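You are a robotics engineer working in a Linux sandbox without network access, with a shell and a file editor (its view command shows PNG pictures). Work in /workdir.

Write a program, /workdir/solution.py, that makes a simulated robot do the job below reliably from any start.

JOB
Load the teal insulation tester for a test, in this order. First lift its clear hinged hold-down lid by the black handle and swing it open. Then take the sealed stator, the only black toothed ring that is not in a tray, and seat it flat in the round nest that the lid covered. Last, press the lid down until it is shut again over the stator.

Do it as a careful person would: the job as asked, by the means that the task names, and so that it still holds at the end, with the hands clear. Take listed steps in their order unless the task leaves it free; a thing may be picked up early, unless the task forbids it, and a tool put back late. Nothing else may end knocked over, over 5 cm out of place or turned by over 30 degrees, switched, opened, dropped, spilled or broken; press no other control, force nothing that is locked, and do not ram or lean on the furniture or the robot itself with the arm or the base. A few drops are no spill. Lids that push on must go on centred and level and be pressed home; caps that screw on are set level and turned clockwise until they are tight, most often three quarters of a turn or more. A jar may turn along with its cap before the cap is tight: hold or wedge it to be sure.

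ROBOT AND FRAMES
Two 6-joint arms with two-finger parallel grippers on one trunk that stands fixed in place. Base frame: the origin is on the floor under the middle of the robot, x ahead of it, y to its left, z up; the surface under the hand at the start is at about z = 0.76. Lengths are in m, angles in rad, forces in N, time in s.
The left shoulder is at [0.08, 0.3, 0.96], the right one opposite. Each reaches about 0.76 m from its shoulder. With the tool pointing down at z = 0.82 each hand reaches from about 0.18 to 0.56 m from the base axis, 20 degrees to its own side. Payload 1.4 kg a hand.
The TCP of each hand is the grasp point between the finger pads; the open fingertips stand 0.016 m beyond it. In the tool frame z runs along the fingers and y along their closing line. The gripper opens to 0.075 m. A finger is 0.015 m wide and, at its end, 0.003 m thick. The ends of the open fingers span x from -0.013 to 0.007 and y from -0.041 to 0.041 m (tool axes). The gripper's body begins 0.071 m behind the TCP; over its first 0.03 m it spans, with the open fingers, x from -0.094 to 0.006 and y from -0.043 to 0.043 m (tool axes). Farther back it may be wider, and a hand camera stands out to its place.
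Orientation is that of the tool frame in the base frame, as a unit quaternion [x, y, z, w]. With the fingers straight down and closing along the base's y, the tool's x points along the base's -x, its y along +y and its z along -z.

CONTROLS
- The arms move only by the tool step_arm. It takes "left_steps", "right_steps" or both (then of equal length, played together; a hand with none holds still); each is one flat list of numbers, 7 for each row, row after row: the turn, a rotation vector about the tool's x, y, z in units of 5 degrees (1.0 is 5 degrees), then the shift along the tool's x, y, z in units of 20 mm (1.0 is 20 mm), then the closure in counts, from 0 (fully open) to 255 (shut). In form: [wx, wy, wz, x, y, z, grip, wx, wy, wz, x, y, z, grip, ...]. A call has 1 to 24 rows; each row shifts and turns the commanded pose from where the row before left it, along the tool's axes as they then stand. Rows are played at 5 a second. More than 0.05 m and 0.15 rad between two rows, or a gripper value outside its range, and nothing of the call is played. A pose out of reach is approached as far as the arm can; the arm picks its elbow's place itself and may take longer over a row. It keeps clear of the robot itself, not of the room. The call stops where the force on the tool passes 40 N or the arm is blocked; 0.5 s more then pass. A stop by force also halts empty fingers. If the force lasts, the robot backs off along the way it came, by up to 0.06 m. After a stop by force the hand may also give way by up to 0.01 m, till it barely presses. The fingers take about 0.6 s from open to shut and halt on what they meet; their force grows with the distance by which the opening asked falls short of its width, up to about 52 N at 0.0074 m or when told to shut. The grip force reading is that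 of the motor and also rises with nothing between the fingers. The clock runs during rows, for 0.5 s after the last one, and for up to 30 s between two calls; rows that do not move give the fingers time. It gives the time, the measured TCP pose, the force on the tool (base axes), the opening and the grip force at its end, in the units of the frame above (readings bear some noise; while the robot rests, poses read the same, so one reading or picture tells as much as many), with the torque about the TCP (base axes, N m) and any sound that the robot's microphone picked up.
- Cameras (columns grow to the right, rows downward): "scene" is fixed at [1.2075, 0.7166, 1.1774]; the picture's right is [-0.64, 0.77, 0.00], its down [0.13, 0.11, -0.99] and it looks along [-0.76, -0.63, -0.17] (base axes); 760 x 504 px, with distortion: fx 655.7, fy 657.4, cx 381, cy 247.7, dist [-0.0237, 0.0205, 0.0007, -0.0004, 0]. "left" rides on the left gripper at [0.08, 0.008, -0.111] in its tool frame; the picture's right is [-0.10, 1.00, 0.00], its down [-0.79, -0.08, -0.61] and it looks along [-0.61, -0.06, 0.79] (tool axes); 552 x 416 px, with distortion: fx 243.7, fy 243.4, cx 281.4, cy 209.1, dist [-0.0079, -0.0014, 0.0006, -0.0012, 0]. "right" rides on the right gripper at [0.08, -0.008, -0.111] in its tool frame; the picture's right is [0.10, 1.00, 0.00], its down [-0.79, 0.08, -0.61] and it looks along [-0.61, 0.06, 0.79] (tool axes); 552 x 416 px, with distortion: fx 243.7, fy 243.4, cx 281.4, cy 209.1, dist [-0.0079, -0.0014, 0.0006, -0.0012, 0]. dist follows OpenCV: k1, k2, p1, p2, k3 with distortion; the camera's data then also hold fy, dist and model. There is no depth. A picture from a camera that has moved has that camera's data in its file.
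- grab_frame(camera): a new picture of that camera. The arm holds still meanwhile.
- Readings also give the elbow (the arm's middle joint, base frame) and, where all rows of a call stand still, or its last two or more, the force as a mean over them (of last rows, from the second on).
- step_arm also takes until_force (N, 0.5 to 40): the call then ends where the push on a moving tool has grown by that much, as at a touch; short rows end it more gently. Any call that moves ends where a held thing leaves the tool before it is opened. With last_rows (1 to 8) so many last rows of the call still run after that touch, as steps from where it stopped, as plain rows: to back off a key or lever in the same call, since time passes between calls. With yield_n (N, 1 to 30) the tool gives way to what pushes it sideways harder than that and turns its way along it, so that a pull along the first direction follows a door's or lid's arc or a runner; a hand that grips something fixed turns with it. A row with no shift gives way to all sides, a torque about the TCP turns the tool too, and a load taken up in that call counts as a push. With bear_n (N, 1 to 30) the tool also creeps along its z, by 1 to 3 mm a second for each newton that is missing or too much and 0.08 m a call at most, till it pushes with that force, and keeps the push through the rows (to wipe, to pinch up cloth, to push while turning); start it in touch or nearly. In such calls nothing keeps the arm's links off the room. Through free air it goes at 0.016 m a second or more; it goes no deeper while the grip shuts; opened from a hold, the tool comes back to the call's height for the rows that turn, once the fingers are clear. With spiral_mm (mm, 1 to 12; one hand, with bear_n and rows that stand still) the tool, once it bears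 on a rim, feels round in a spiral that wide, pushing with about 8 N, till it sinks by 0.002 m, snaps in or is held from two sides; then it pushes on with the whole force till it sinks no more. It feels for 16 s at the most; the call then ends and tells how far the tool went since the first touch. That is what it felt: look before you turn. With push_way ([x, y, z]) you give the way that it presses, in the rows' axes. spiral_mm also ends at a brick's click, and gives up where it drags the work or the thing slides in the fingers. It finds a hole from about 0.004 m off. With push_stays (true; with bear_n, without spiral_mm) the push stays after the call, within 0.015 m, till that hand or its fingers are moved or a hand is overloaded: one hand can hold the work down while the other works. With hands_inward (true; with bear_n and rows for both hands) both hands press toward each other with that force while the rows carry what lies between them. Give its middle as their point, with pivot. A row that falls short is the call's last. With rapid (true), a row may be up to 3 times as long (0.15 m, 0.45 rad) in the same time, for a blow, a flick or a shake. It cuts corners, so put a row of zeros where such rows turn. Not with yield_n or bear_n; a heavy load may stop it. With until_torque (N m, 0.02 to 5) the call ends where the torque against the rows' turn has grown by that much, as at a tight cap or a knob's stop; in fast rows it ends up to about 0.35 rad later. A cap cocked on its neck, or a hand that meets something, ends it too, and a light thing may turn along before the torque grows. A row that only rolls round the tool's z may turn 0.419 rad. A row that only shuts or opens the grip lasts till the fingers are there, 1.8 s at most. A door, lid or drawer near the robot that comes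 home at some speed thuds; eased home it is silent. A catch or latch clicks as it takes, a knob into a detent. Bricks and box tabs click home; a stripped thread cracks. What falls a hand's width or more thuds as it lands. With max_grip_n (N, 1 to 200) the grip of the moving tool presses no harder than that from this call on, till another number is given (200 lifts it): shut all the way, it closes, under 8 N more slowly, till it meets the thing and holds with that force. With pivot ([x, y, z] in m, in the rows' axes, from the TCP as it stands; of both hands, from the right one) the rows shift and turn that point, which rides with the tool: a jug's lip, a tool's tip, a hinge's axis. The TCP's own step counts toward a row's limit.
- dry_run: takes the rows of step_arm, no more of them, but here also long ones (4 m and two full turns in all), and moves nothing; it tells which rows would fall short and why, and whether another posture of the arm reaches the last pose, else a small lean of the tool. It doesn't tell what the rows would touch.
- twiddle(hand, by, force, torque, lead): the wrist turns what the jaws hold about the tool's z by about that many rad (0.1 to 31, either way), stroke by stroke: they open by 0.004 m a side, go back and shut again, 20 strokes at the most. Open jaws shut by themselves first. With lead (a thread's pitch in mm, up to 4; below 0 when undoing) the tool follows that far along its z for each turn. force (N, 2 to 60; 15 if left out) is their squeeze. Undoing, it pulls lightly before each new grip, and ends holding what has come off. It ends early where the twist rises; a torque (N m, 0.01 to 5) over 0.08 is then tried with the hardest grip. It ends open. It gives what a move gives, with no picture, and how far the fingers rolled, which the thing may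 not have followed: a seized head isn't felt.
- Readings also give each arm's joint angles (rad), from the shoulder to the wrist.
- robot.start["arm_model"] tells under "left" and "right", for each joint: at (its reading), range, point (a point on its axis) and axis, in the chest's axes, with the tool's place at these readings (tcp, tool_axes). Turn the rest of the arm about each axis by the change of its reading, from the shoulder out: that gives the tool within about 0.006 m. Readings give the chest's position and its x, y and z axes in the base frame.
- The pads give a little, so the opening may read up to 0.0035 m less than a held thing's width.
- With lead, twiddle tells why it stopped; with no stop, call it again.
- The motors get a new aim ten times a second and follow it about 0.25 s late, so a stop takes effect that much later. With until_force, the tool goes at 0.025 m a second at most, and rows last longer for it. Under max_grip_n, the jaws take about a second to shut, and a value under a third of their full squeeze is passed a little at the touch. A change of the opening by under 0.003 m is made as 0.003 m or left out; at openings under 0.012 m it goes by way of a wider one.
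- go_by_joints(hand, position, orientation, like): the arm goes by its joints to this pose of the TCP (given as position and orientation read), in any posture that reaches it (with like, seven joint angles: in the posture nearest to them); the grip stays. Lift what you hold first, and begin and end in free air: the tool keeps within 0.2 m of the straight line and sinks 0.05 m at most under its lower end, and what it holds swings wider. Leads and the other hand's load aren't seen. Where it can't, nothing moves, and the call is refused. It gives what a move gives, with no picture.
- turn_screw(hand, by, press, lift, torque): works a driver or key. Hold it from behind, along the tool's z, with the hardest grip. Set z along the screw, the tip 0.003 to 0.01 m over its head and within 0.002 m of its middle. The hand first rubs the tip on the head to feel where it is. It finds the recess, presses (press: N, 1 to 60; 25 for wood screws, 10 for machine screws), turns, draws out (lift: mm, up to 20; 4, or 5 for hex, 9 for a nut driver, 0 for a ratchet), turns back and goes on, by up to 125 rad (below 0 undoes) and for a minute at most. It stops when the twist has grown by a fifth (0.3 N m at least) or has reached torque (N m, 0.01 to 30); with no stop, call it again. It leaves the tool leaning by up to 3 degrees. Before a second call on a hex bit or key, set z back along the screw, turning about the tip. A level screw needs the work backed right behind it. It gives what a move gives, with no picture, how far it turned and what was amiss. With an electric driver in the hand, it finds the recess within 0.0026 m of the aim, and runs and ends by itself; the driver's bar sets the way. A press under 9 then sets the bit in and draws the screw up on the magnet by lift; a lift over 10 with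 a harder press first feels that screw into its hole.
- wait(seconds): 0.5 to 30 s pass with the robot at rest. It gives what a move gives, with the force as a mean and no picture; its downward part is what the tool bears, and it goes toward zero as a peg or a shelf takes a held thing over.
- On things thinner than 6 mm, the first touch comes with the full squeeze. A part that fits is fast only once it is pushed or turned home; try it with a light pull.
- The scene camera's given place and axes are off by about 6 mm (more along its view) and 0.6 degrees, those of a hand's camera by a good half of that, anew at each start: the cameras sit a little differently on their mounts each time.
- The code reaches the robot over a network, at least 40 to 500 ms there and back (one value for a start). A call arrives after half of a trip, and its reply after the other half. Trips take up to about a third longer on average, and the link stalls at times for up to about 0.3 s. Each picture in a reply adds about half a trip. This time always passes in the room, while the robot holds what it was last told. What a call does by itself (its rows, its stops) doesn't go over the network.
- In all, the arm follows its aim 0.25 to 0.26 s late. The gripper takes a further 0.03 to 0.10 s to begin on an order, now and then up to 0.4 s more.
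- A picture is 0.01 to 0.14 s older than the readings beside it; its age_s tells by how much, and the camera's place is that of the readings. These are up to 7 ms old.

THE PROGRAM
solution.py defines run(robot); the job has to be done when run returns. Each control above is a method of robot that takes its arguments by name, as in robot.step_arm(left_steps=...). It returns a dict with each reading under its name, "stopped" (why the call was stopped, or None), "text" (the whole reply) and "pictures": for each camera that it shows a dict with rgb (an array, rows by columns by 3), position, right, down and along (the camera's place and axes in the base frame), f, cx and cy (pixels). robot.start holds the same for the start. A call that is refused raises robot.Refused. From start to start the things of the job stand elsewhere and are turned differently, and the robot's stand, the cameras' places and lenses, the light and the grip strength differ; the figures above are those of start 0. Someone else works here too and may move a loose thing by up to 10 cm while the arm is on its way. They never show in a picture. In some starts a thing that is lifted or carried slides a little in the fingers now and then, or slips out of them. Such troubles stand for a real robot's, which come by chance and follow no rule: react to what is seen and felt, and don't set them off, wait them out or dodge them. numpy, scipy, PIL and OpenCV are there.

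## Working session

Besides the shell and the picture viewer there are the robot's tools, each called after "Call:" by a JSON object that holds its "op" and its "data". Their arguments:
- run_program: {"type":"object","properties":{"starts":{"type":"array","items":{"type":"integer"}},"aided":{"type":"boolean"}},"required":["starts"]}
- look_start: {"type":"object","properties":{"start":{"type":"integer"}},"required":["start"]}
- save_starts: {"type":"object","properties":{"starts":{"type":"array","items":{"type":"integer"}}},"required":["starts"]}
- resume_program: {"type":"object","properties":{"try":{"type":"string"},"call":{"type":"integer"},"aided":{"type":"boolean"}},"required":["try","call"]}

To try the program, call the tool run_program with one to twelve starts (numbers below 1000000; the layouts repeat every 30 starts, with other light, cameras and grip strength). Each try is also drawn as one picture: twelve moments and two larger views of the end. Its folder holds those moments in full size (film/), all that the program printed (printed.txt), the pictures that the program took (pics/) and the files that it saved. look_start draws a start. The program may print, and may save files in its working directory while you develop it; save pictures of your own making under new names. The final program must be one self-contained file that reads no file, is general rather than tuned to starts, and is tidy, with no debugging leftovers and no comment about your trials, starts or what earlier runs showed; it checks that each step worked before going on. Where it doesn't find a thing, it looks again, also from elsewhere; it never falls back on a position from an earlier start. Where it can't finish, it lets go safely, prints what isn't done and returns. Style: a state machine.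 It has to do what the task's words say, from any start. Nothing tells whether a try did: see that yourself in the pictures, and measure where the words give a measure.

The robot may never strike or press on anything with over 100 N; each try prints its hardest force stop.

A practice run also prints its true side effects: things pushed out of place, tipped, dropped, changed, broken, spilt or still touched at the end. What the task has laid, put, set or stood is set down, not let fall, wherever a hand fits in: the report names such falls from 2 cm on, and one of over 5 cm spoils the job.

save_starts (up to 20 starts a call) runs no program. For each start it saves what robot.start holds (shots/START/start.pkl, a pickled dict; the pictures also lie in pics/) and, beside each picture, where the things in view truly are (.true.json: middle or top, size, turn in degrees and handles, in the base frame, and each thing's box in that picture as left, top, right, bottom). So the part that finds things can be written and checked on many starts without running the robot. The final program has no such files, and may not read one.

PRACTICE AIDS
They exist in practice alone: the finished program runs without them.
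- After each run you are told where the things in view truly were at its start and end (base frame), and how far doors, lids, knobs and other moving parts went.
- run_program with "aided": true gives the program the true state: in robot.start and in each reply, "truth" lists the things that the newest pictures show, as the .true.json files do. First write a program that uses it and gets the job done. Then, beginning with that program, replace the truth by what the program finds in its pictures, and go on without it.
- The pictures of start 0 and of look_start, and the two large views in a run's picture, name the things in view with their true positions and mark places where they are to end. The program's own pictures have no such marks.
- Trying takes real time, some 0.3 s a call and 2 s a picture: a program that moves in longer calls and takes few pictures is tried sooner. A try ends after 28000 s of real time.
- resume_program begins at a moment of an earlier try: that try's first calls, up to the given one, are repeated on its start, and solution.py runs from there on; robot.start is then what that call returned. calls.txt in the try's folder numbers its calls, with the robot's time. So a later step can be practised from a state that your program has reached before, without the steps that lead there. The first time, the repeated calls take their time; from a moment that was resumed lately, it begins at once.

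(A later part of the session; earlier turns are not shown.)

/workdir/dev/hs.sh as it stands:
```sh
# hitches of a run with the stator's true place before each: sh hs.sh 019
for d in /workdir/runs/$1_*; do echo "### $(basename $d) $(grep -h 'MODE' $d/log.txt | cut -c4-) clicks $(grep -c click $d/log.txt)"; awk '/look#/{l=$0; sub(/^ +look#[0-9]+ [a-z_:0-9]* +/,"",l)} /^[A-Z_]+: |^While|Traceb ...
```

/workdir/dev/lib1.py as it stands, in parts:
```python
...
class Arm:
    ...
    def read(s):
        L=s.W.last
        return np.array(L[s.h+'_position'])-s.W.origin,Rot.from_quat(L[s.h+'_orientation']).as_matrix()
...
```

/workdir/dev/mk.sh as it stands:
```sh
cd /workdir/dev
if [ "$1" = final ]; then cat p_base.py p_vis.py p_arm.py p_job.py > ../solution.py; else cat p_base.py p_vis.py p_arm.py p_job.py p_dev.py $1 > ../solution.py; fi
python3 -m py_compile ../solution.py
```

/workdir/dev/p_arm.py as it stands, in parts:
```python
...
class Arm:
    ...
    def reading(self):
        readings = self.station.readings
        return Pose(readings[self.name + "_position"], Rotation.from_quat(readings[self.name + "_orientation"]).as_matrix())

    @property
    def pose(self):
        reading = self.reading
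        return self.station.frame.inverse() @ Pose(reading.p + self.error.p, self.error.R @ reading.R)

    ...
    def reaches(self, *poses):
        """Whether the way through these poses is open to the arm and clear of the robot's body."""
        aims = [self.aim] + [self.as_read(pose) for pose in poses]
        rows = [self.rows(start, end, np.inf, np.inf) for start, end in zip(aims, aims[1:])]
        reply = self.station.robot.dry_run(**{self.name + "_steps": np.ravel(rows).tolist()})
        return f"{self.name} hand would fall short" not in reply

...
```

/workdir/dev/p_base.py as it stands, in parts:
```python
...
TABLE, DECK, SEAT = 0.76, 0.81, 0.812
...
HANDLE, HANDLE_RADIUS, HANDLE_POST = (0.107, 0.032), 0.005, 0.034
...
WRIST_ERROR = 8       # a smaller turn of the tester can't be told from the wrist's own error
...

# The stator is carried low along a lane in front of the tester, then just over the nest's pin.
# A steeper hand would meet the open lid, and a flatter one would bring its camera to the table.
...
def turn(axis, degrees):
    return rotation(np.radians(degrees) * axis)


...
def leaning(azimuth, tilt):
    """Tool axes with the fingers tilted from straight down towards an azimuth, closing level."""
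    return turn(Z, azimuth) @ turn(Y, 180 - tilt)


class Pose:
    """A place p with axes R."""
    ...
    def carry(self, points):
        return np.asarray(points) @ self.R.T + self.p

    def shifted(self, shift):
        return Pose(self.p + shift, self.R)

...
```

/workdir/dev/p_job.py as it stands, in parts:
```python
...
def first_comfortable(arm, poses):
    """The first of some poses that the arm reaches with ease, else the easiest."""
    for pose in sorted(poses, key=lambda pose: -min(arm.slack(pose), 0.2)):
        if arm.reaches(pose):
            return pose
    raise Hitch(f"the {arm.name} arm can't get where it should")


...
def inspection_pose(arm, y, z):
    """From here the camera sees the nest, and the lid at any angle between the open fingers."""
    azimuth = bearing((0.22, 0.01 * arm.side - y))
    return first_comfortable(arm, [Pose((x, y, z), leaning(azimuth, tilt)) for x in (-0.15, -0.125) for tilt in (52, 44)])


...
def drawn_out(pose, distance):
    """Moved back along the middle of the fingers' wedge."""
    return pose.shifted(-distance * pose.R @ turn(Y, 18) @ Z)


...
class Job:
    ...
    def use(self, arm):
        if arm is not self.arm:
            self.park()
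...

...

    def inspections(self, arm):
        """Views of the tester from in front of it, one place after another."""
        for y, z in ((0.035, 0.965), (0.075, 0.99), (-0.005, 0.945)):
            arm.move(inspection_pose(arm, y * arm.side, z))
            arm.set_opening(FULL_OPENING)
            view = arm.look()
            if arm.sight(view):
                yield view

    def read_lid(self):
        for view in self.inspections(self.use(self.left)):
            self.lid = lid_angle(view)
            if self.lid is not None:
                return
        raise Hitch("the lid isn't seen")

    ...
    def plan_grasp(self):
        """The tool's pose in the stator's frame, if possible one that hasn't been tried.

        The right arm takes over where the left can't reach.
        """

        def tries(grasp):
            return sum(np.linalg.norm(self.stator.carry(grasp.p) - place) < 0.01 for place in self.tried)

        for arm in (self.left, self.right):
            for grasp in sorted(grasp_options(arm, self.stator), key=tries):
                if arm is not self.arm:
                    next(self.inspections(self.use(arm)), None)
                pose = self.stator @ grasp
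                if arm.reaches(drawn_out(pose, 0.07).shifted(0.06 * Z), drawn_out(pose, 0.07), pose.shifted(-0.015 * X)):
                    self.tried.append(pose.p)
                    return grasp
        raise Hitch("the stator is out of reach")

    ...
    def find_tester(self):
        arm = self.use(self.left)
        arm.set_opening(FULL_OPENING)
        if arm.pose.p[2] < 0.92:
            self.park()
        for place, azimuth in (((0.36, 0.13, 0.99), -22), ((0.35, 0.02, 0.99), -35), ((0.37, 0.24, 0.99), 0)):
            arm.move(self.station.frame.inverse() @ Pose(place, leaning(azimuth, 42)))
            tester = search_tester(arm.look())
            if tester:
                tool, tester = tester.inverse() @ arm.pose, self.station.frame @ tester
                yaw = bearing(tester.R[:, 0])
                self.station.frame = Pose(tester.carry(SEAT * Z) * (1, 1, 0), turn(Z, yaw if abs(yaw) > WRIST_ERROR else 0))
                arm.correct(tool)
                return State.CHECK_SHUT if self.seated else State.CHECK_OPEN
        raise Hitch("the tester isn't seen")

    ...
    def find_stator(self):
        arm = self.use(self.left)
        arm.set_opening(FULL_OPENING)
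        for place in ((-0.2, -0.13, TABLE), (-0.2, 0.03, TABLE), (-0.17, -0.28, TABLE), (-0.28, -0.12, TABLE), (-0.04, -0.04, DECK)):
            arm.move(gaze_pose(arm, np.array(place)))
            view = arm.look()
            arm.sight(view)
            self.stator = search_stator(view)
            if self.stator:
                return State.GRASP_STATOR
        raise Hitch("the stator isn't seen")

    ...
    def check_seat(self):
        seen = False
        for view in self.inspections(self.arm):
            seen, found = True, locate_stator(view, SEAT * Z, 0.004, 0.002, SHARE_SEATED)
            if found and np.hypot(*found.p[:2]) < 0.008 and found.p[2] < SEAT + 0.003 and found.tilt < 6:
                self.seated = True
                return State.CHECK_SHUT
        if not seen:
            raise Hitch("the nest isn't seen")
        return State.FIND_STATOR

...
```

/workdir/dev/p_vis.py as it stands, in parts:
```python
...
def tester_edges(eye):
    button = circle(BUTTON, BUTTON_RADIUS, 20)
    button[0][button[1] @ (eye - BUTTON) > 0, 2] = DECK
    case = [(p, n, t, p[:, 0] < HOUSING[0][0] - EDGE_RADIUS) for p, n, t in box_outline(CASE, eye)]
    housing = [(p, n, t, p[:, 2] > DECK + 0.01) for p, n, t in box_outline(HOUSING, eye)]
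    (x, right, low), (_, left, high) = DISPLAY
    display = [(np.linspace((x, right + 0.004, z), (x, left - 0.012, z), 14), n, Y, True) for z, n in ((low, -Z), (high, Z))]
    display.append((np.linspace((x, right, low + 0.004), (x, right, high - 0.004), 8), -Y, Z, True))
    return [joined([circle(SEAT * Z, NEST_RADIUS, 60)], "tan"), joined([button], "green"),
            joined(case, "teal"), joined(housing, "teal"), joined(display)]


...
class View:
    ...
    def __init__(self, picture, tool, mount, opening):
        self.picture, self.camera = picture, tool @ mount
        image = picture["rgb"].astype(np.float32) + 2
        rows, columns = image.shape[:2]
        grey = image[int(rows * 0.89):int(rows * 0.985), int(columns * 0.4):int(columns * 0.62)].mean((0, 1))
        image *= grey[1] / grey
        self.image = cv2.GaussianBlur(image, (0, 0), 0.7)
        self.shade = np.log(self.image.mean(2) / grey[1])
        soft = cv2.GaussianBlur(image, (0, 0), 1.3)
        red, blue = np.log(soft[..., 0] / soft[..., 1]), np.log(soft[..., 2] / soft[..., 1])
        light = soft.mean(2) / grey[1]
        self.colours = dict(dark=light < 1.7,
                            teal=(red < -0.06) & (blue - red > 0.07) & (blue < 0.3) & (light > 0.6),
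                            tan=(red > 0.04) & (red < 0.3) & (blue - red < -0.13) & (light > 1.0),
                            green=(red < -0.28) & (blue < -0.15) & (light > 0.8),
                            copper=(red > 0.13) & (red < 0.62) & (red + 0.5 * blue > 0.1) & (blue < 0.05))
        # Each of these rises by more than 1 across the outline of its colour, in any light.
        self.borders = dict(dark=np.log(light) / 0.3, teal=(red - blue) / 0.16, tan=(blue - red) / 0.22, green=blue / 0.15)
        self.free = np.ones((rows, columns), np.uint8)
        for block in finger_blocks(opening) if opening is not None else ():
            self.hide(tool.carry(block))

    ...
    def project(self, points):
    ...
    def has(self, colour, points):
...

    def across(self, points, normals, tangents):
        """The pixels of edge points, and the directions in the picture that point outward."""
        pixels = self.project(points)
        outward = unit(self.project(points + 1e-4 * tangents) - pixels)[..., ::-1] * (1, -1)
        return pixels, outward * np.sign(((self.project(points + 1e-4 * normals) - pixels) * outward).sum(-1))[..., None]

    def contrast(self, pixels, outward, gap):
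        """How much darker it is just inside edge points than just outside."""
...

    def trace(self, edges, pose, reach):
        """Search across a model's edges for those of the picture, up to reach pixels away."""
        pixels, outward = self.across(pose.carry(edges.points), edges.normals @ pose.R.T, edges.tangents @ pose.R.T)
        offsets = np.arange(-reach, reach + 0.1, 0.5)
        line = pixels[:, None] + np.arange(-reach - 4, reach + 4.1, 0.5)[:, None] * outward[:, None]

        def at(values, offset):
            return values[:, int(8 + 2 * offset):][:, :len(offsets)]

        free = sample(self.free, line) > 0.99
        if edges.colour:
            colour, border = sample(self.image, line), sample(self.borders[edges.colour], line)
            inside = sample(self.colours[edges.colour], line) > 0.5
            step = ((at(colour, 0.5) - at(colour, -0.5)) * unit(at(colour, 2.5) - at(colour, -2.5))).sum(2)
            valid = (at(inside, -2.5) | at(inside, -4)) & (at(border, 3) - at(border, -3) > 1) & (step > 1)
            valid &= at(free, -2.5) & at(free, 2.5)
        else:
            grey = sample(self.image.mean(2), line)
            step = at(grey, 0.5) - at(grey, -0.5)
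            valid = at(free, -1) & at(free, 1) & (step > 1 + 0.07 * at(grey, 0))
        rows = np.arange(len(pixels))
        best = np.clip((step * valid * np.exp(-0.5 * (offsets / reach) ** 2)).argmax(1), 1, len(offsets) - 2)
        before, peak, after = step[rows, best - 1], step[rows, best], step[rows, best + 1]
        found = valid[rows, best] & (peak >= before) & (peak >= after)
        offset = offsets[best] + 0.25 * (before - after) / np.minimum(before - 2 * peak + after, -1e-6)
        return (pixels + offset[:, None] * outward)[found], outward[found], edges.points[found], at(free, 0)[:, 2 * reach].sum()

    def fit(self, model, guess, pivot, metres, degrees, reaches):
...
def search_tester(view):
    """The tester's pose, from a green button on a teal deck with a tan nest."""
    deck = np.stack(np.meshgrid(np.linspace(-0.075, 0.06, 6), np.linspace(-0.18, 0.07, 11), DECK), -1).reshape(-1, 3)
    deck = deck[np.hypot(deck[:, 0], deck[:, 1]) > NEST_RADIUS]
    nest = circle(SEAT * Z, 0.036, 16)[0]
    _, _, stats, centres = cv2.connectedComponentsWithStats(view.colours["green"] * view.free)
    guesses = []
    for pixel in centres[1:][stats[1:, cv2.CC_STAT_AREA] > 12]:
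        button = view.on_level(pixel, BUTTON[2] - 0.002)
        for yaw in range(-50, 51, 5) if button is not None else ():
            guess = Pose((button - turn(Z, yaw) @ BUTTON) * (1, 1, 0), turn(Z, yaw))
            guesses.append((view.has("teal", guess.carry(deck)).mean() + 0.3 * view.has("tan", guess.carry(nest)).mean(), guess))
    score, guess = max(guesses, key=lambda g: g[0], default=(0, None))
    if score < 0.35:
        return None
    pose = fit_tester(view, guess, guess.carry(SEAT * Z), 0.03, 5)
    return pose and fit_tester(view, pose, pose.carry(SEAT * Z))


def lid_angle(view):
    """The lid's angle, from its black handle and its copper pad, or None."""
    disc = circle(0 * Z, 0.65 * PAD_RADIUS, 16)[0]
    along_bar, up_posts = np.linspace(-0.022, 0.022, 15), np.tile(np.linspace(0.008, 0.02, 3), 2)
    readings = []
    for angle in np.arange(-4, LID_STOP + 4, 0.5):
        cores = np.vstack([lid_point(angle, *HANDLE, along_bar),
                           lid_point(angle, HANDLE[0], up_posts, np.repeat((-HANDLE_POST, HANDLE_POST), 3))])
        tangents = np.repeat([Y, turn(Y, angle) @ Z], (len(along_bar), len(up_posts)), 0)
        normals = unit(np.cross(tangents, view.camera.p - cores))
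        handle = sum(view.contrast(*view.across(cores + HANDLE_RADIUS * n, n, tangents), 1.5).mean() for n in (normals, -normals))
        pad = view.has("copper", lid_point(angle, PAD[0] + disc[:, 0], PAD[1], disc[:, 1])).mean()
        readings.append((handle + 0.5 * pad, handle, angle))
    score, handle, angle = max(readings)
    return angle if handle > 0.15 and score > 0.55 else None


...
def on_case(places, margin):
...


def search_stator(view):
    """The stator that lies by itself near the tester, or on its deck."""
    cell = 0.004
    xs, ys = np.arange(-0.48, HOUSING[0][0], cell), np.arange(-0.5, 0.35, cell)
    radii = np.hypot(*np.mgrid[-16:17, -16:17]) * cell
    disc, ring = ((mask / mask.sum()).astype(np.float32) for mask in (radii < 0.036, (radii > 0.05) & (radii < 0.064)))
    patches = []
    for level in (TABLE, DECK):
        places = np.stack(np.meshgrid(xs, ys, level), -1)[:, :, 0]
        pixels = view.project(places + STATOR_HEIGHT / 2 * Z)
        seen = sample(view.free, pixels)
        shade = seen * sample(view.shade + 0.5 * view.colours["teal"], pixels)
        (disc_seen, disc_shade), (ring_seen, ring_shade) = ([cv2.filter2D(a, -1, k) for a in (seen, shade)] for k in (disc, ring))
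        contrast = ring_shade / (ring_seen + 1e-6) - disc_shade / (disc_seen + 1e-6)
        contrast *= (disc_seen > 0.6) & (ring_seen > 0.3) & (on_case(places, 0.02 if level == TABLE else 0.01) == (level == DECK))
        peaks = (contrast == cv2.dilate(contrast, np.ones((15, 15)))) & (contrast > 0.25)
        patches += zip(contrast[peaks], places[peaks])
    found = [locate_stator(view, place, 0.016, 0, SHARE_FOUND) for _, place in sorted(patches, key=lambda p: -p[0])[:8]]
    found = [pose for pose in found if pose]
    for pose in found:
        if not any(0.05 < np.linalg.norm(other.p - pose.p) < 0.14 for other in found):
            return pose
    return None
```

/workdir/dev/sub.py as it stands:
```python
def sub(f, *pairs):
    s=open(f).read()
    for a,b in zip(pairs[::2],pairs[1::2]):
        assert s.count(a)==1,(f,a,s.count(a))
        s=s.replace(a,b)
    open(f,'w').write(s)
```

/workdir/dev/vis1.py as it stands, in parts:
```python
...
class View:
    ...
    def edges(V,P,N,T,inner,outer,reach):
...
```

```bash
cd /workdir/dev; sh hs.sh 023 | grep -v "Not done"; for s in 162 165 167 170; do f=../runs/023_start$s/log.txt; echo "#### $s $(grep -o 'LID [-0-9.]*' $f | tr '\n' ' ')"; awk '/== LIFT_LID/{f=1} /== PUSH_LID/{f=0} f' $f | grep -A1 -E '^lift_lid|^leave_h.* l t' | grep -v '^--' | sed 's/^lift_lid:[0-9]*//; s/  */ /g; s/err.*lead/lead/; s/k[0-9.]* pos//; s/F \[.*//' | awk '{ if ($1=="q") print; else printf "\n%s", $0 }' | grep -v '^$' | tail -7 | cut -c1-200; done
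```

```text
### 023_start162  clicks 0
### 023_start165  clicks 0
### 023_start167  clicks 0
### 023_start170  clicks 0
#### 162 LID -0.0 LID -0.0 LID -0.0 LID 63.9 LID 95.0 
 l t31  [ 38.5 -12.5 941.7] lead [20. 0.5 21.4] w 0.0094 22.7  q [0.32 0.92 0. 0.74 0.92 1.46 1.87] slack cmd 0.22 read 0.25 
 l t32  [ 48.4 -12.6 946. ] lead [19.3 0.6 17.7] w 0.009 22.6  q [0.32 0.94 0. 0.7 0.9 1.47 1.87] slack cmd 0.2 read 0.23 
 l t33  [ 54.8 -12.7 948. ] lead [20.4 0.7 15.3] w 0.009 22.8  q [0.32 0.96 0. 0.68 0.89 1.47 1.86] slack cmd 0.18 read 0.2 
 l t34  [ 66.5 -12.4 952.2] lead [18.1 0.4 10.4] w 0.0094 23.1  q [0.31 0.94 0. 0.74 0.78 1.49 1.85] slack cmd 0.27 read 0.26 
 l t35  [ 66.2 -12.6 952.3] lead [16.1 0.6 10.1] w 0.0094 22.6  q [0.31 0.93 0. 0.74 0.78 1.49 1.85] slack cmd 0.28 read 0.26 
leave_handle:845 l t36  [ 65.6 -13.9 953.4] lead [0.6 1.3 8.9] w 0.009 22.9  q [0.32 0.96 0. 0.67 0.83 1.49 1.85] slack cmd 0.2 read 0.2 
leave_handle:847 l t38  [ 33.1 0.9 1015.1] lead [-2.2 3.2 5.3] w 0.0179 0.1  q [0.31 0.77 0. 0.78 0.91 1.49 1.84] slack cmd 0.31 read 0.3 
#### 165 LID -0.0 LID -0.0 LID -0.0 LID 67.9 LID 95.0 
 l t36  [ 34.2 -11.5 962.8] lead [17.8 -0.5 -1.8] w 0.0096 26.1  q [0.33 0.95 0. 0.69 1.12 1.48 1.84] slack cmd 0.19 read 0.21 
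 l t37  [ 44.8 -12. 966.4] lead [16.2 0. -4.2] w 0.0096 25.9  q [0.33 0.98 0. 0.63 1.12 1.49 1.83] slack cmd 0.17 read 0.15 
 l t38  [ 57.8 -12.3 967.5] lead [11.8 0.3 -4.9] w 0.0096 24.7  q [0.32 0.99 0. 0.63 1.06 1.5 1.82] slack cmd 0.15 read 0.15 
 l t39  [ 63.9 -13.7 973.7] lead [ 12. 1.7 -11.6] w 0.0092 23.4  q [0.32 0.92 0. 0.75 0.93 1.5 1.8 ] slack cmd 0.26 read 0.26 
 l t40  [ 60.3 -12.6 965.3] lead [15.3 0.6 -3.2] w 0.0092 23.2  q [0.32 0.93 0. 0.76 0.94 1.5 1.8 ] slack cmd 0.27 read 0.27 
leave_handle:845 l t42  [ 57.7 -13.9 966.1] lead [2.6 1.3 9.2] w 0.0092 23.2  q [0.33 0.94 0. 0.72 0.98 1.5 1.8 ] slack cmd 0.21 read 0.24 
leave_handle:847 l t45  [ 28.7 4.7 1027.9] lead [-2. 2.1 5.7] w 0.0182 0.0  q [0.31 0.76 0. 0.81 1.06 1.5 1.8 ] slack cmd 0.32 read 0.33 
#### 167 LID -0.0 LID -0.0 LID -0.0 LID 58.1 LID 95.0 
 l t41  [ 15. -10.9 948.6] lead [17.2 -1.1 6.8] w 0.0099 4.5  q [0.4 0.94 0. 0.78 0.85 1.51 1.91] slack cmd 0.27 read 0.29 
 l t43  [ 27.3 -11. 953.6] lead [15.7 -1. 5.5] w 0.0099 4.7  q [0.4 0.96 0. 0.74 0.83 1.52 1.89] slack cmd 0.23 read 0.25 
 l t44  [ 44.9 -11.8 959.3] lead [ 6.2 -0.2 1.4] w 0.0099 3.2  q [0.4 0.96 0. 0.78 0.7 1.55 1.88] slack cmd 0.31 read 0.29 
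 l t45  [ 45.2 -12.2 959.2] lead [6.6 0.2 0.8] w 0.0099 3.3  q [0.4 0.96 0. 0.78 0.69 1.55 1.87] slack cmd 0.32 read 0.3 
 l t46  [ 45.5 -11.6 959.2] lead [ 6.4 -0.4 0.8] w 0.0099 3.5  q [0.4 0.96 0. 0.78 0.69 1.55 1.87] slack cmd 0.32 read 0.3 
leave_handle:845 l t48  [ 42.3 -11.3 958.8] lead [ 3.2 -0.3 10.4] w 0.0099 3.4  q [0.4 0.96 0. 0.76 0.73 1.54 1.87] slack cmd 0.25 read 0.27 
leave_handle:847 l t52  [ 6.8 4.5 1018.3] lead [-2.6 2.1 4.4] w 0.0179 0.3  q [0.39 0.72 0. 0.96 0.74 1.54 1.87] slack cmd 0.48 read 0.47 
#### 170 LID -0.0 LID -0.0 LID -0.0 LID 61.3 LID 95.0 
 l t34  [ 25.2 -12.8 956.1] lead [14.5 0.8 1.6] w 0.0099 2.2  q [0.3 0.98 0. 0.68 0.96 1.44 1.86] slack cmd 0.2 read 0.21 
 l t35  [ 37.2 -12.7 960.2] lead [11.9 0.7 -0.2] w 0.0099 2.6  q [0.3 1. 0. 0.65 0.92 1.45 1.85] slack cmd 0.16 read 0.17 
 l t36  [ 48.1 -13.4 961.4] lead [ 8.3 1.4 -0.4] w 0.0099 1.5  q [0.3 0.97 0. 0.73 0.8 1.47 1.83] slack cmd 0.26 read 0.25 
 l t37  [ 50.6 -13.4 961.2] lead [12.5 1.4 0.3] w 0.0099 2.5  q [0.3 0.97 0. 0.74 0.78 1.47 1.82] slack cmd 0.25 read 0.25 
 l t38  [ 51.2 -13.3 961.5] lead [15.6 1.3 0.6] w 0.0099 2.0  q [0.3 0.98 0. 0.72 0.79 1.47 1.82] slack cmd 0.23 read 0.24 
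leave_handle:845 l t40  [ 47.7 -14.7 961.6] lead [3.5 1.4 9.9] w 0.0099 2.0  q [0.3 0.99 0. 0.68 0.84 1.47 1.82] slack cmd 0.19 read 0.2 
leave_handle:847 l t43  [ 14. 3.8 1022.3] lead [-1.6 1.5 4.4] w 0.018 0.1  q [0.29 0.75 0. 0.89 0.85 1.47 1.81] slack cmd 0.39 read 0.4 
```

```bash
cd /workdir/dev; awk '/== SEAT_STATOR/{n++} n==1{print} /== FIND_STATOR/{if(n==1) exit}' ../runs/020_start166/log.txt | sed 's/  */ /g' | cut -c1-170 | head -24; grep -B12 -m1 '== SEAT_STATOR' ../runs/020_start166/log.txt | sed 's/  */ /g' | cut -c1-170
```

```text
== SEAT_STATOR
seat_stator:1013 l t89 k1 pos [-143.2 -13.8 814.1] err [ 4.5 -0.1 4.2] [-0.1 -0.4 -0.1] lead [ 7.4 -10.4 19. ] w 0.0302 57.0 F [ 6 -4 -5] 
seat_stator:1014 l t90 k0.7 pos [-149.1 21.5 809.2] err [-0.7 -3.2 -0.7] [-0. -0.2 0.2] lead [ 5.9 -4.1 14.1] w 0.0313 0.1 F [ 3 -3 -3] 
 look#10 see_held:854 LID 95.0 ST [-152. -11. 760.] yaw 32.0 tilt 1
 fit stator 23 0.2 [-150.7 -5.3 787.6] tilt 4.1 yaw 19.9
 fit stator 18 0.15 [-153.9 -4.4 787.2] tilt 7.3 yaw 14.2
 fit stator 19 0.17 [-154. -4. 790.1] tilt 6.0 yaw 19.6
 fit stator 14 0.13 [-153.8 -4.8 790.6] tilt 12.9 yaw 16.8
SEAT_STATOR: the stator doesn't sit in the fingers
 !! step_arm {'stopped in row 1 (left hand)': 'the held thing left the tool; the commanded pose is now the measured one'}
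While getting clear: the left arm was stopped: stopped in row 1 (left hand): the held thing left the tool; the commanded pose is now the measured one
withdraw:793 l t92 k0.0 pos [-149. 21.1 808.6] err [0. 0. 0.] [0. 0. 0.] lead [0. 0. 0.] w 0.0 40.8 F [ 1 0 -1] 
withdraw:795 opening 0.011 -> 0.0112 0.1 pos [-149. 21.2 808.7] 
attempt:771 l t95 k0.0 pos [-168.4 33.1 862.5] err [ 4.4 -1.7 0.4] [-0.4 -0.5 0. ] lead [-4.4 1.7 -0.4] w 0.0112 0.1 F [ 3 -2 -2] 
withdraw:798 l t96 k0.0 pos [-168.8 34.6 912.9] err [-0.4 1.5 -7.1] [ 0.4 0.5 -0. ] lead [ 0.4 -1.5 7.1] w 0.0112 0.0 F [ 0 0 -3] 
== CHECK_SEAT
inspections:805 l t98 k0.0 pos [-150.4 38.6 960.9] err [-0.4 3.6 -4.1] [ 0.2 0.3 -0.2] lead [ 0.4 -3.6 4.1] w 0.0112 0.1 F [-3 3 -3] 
inspections:806 opening 0.075 -> 0.0749 0.0 pos [-150.7 37.9 961.4] 
 look#11 inspections:807 LID 95.0 ST [-152. -11. 760.] yaw 32.0 tilt 0
 fit tester 191 0.66 [ 3.2 4.3 817.7] tilt 0.6 yaw 0.1
 sight True error [ 8.3 3.1 -12. ] [ 2.6 2.3 -1.6]
 fit stator 18 0.12 [ -3.9 -3.8 813.4] tilt 0.9 yaw 24.2
 fit stator 19 0.13 [ -4.4 -6.9 813.2] tilt 0.9 yaw 19.1
inspections:805 l t100 k0.0 pos [-147.4 73.3 992. ] err [ 2.6 -1.7 2. ] [-0.5 -0.3 0.3] lead [-2.6 1.7 -2. ] w 0.0749 0.0 F [ 3 -2 0] 
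 look#8 follow_stato:845 LID 95.0 ST [-150. -43. 760.] yaw 12.0 tilt 0
 fit stator 67 0.55 [-148.3 -43.1 761.2] tilt 1.3 yaw 12.1
 fit stator 64 0.53 [-148.5 -42.7 761.4] tilt 1.3 yaw 11.9
grasp_stator:1001opening 0 -> 0.0302 56.9 pos [-138.8 -17.7 784.8] 
grasp_stator:1003l t86 k1 pos [-139.3 -16.7 786.3] err [ -0.6 0.7 -10.5] [0.4 0.5 0.1] lead [ 2.6 -1.7 9.9] w 0.0302 57.5 F [ 4 -2 -4] 
grasp_stator:1003l t87 k1 pos [-145.9 -11.4 795. ] err [-7.2 6. -9.8] [1.6 2. 0.2] lead [ 9.8 -7.7 19.7] w 0.0302 56.8 F [-3 2 -3] 
grasp_stator:1003l t88 k1 pos [-140.8 -14.7 809.3] err [-2.1 2.7 -3.5] [0.8 0.6 0.3] lead [ 11.9 -10.4 23.2] w 0.0302 57.0 F [ 3 -2 -5] 
 look#9 see_held:854 LID 95.0 ST [-151. -39. 783.] yaw 13.0 tilt 1
 fit stator 68 0.57 [-149.2 -38.3 785.7] tilt 2.3 yaw 13.9
 fit stator 72 0.6 [-149.1 -38.2 785.7] tilt 2.3 yaw 14.1
 fit stator 69 0.58 [-149.1 -38.2 785.6] tilt 2.4 yaw 14.1
 fit stator 73 0.61 [-149.1 -38.2 785.7] tilt 2.3 yaw 13.9
== SEAT_STATOR
```

```bash
cd /workdir/dev; cat > e9.py <<'EOF'
from sub import sub
sub('p_vis.py',
'''    display = [(np.linspace((x, right + 0.004, z), (x, left - 0.012, z), 14), n, Y, True) for z, n in ((low, -Z), (high, Z))]
''', '''    display = [(np.linspace((x, right + 0.004, z), (x, left - 0.012, z), 14), normal, Y, True)
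               for z, normal in ((low, -Z), (high, Z))]
''',
'''        self.borders = dict(dark=np.log(light) / 0.3, teal=(red - blue) / 0.16, tan=(blue - red) / 0.22, green=blue / 0.15)
''', '''        self.borders = dict(dark=np.log(light) / 0.3, teal=(red - blue) / 0.16,
                            tan=(blue - red) / 0.22, green=blue / 0.15)
''',
'''        return pixels, outward * np.sign(((self.project(points + 1e-4 * normals) - pixels) * outward).sum(-1))[..., None]
''', '''        sense = np.sign(((self.project(points + 1e-4 * normals) - pixels) * outward).sum(-1))
        return pixels, outward * sense[..., None]
''',
'''        return (pixels + offset[:, None] * outward)[found], outward[found], edges.points[found], at(free, 0)[:, 2 * reach].sum()
''', '''        in_view = at(free, 0)[:, 2 * reach].sum()
        return (pixels + offset[:, None] * outward)[found], outward[found], edges.points[found], in_view
''',
'''            guesses.append((view.has("teal", guess.carry(deck)).mean() + 0.3 * view.has("tan", guess.carry(nest)).mean(), guess))
''', '''            score = view.has("teal", guess.carry(deck)).mean() + 0.3 * view.has("tan", guess.carry(nest)).mean()
            guesses.append((score, guess))
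''',
'''        handle = sum(view.contrast(*view.across(cores + HANDLE_RADIUS * n, n, tangents), 1.5).mean() for n in (normals, -normals))
''', '''        handle = sum(view.contrast(*view.across(cores + HANDLE_RADIUS * n, n, tangents), 1.5).mean()
                     for n in (normals, -normals))
''',
'''        (disc_seen, disc_shade), (ring_seen, ring_shade) = ([cv2.filter2D(a, -1, k) for a in (seen, shade)] for k in (disc, ring))
''', '''        disc_seen, ring_seen = (cv2.filter2D(seen, -1, kernel) for kernel in (disc, ring))
        disc_shade, ring_shade = (cv2.filter2D(shade, -1, kernel) for kernel in (disc, ring))
''',
'''        contrast *= (disc_seen > 0.6) & (ring_seen > 0.3) & (on_case(places, 0.02 if level == TABLE else 0.01) == (level == DECK))
''', '''        borne = on_case(places, 0.01) if level == DECK else ~on_case(places, 0.02)
        contrast *= borne & (disc_seen > 0.6) & (ring_seen > 0.3)
''')
sub('p_arm.py',
'''        readings = self.station.readings
        return Pose(readings[self.name + "_position"], Rotation.from_quat(readings[self.name + "_orientation"]).as_matrix())
''', '''        position, orientation = (self.station.readings[f"{self.name}_{key}"] for key in ("position", "orientation"))
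        return Pose(position, Rotation.from_quat(orientation).as_matrix())
''')
sub('p_job.py',
'''    return first_comfortable(arm, [Pose((x, y, z), leaning(azimuth, tilt)) for x in (-0.15, -0.125) for tilt in (52, 44)])
''', '''    poses = [Pose((x, y, z), leaning(azimuth, tilt)) for x in (-0.15, -0.125) for tilt in (52, 44)]
    return first_comfortable(arm, poses)
''',
'''                if arm.reaches(drawn_out(pose, 0.07).shifted(0.06 * Z), drawn_out(pose, 0.07), pose.shifted(-0.015 * X)):
''', '''                before = drawn_out(pose, 0.07)
                if arm.reaches(before.shifted(0.06 * Z), before, pose.shifted(-0.015 * X)):
''',
'''                self.station.frame = Pose(tester.carry(SEAT * Z) * (1, 1, 0), turn(Z, yaw if abs(yaw) > WRIST_ERROR else 0))
''', '''                axes = turn(Z, yaw if abs(yaw) > WRIST_ERROR else 0)
                self.station.frame = Pose(tester.carry(SEAT * Z) * (1, 1, 0), axes)
''',
'''        for place in ((-0.2, -0.13, TABLE), (-0.2, 0.03, TABLE), (-0.17, -0.28, TABLE), (-0.28, -0.12, TABLE), (-0.04, -0.04, DECK)):
''', '''        for place in SEARCH_PLACES:
''')
sub('p_base.py',
'''# The stator is carried low along''', '''# Where the hand looks for the stator, one place after another.
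SEARCH_PLACES = ((-0.2, -0.13, TABLE), (-0.2, 0.03, TABLE), (-0.17, -0.28, TABLE), (-0.28, -0.12, TABLE),
                 (-0.04, -0.04, DECK))

# The stator is carried low along''')
EOF
python3 e9.py; sh mk.sh final; awk 'length>120{print FILENAME": "FNR": "length}' ../solution.py; wc -l ../solution.py
python3 - <<'EOF'
import ast,collections
t=ast.parse(open('/workdir/solution.py').read())
st=collections.Counter(); ld=collections.Counter()
for n in ast.walk(t):
    if isinstance(n,ast.Name): (st if isinstance(n.ctx,ast.Store) else ld)[n.id]+=1
    elif isinstance(n,ast.Attribute): (st if isinstance(n.ctx,ast.Store) else ld)[n.attr]+=1
    elif isinstance(n,(ast.FunctionDef,ast.ClassDef)): st[n.name]+=1
print([k for k in st if not ld[k]])
for f in ast.walk(t):
    if isinstance(f,ast.FunctionDef):
        names={n.id for n in ast.walk(f) if isinstance(n,ast.Name) and isinstance(n.ctx,ast.Load)}
        u=[a.arg for a in f.args.args if a.arg not in names]+[n.id for n in ast.walk(f) if isinstance(n,ast.Name) and isinstance(n.ctx,ast.Store) and n.id not in names and n.id!='_']
        if u: print(f.name,u)
EOF
```

```text
1112 ../solution.py
['__init__', '__matmul__', 'find_tester', 'check_open', 'lift_lid', 'push_lid', 'find_stator', 'grasp_stator', 'seat_stator', 'check_seat', 'check_shut', 'draw_lid', 'press_lid', '_']
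finger_edges ['eye']
inspections ['self']
```

```bash
cd /workdir/dev; cat > e10.py <<'EOF'
from sub import sub
sub('p_job.py',
'''    def inspections(self, arm):
        """Views of the tester from in front of it, one place after another."""
''', '''    def inspections(self):
        """Views of the tester from in front of it, one place after another."""
        arm = self.arm
''',
'''        for view in self.inspections(self.use(self.left)):
''', '''        self.use(self.left)
        for view in self.inspections():
''',
'''                    next(self.inspections(self.use(arm)), None)
''', '''                    self.use(arm)
                    next(self.inspections(), None)
''',
'self.inspections(self.arm)', 'self.inspections()')
EOF
python3 e10.py; sh mk.sh final; grep -n "inspections" ../solution.py; cp ../solution.py bak/final1.py
```

```text
821:    def inspections(self):
833:        for view in self.inspections():
935:                    next(self.inspections(), None)
1064:        for view in self.inspections():
```

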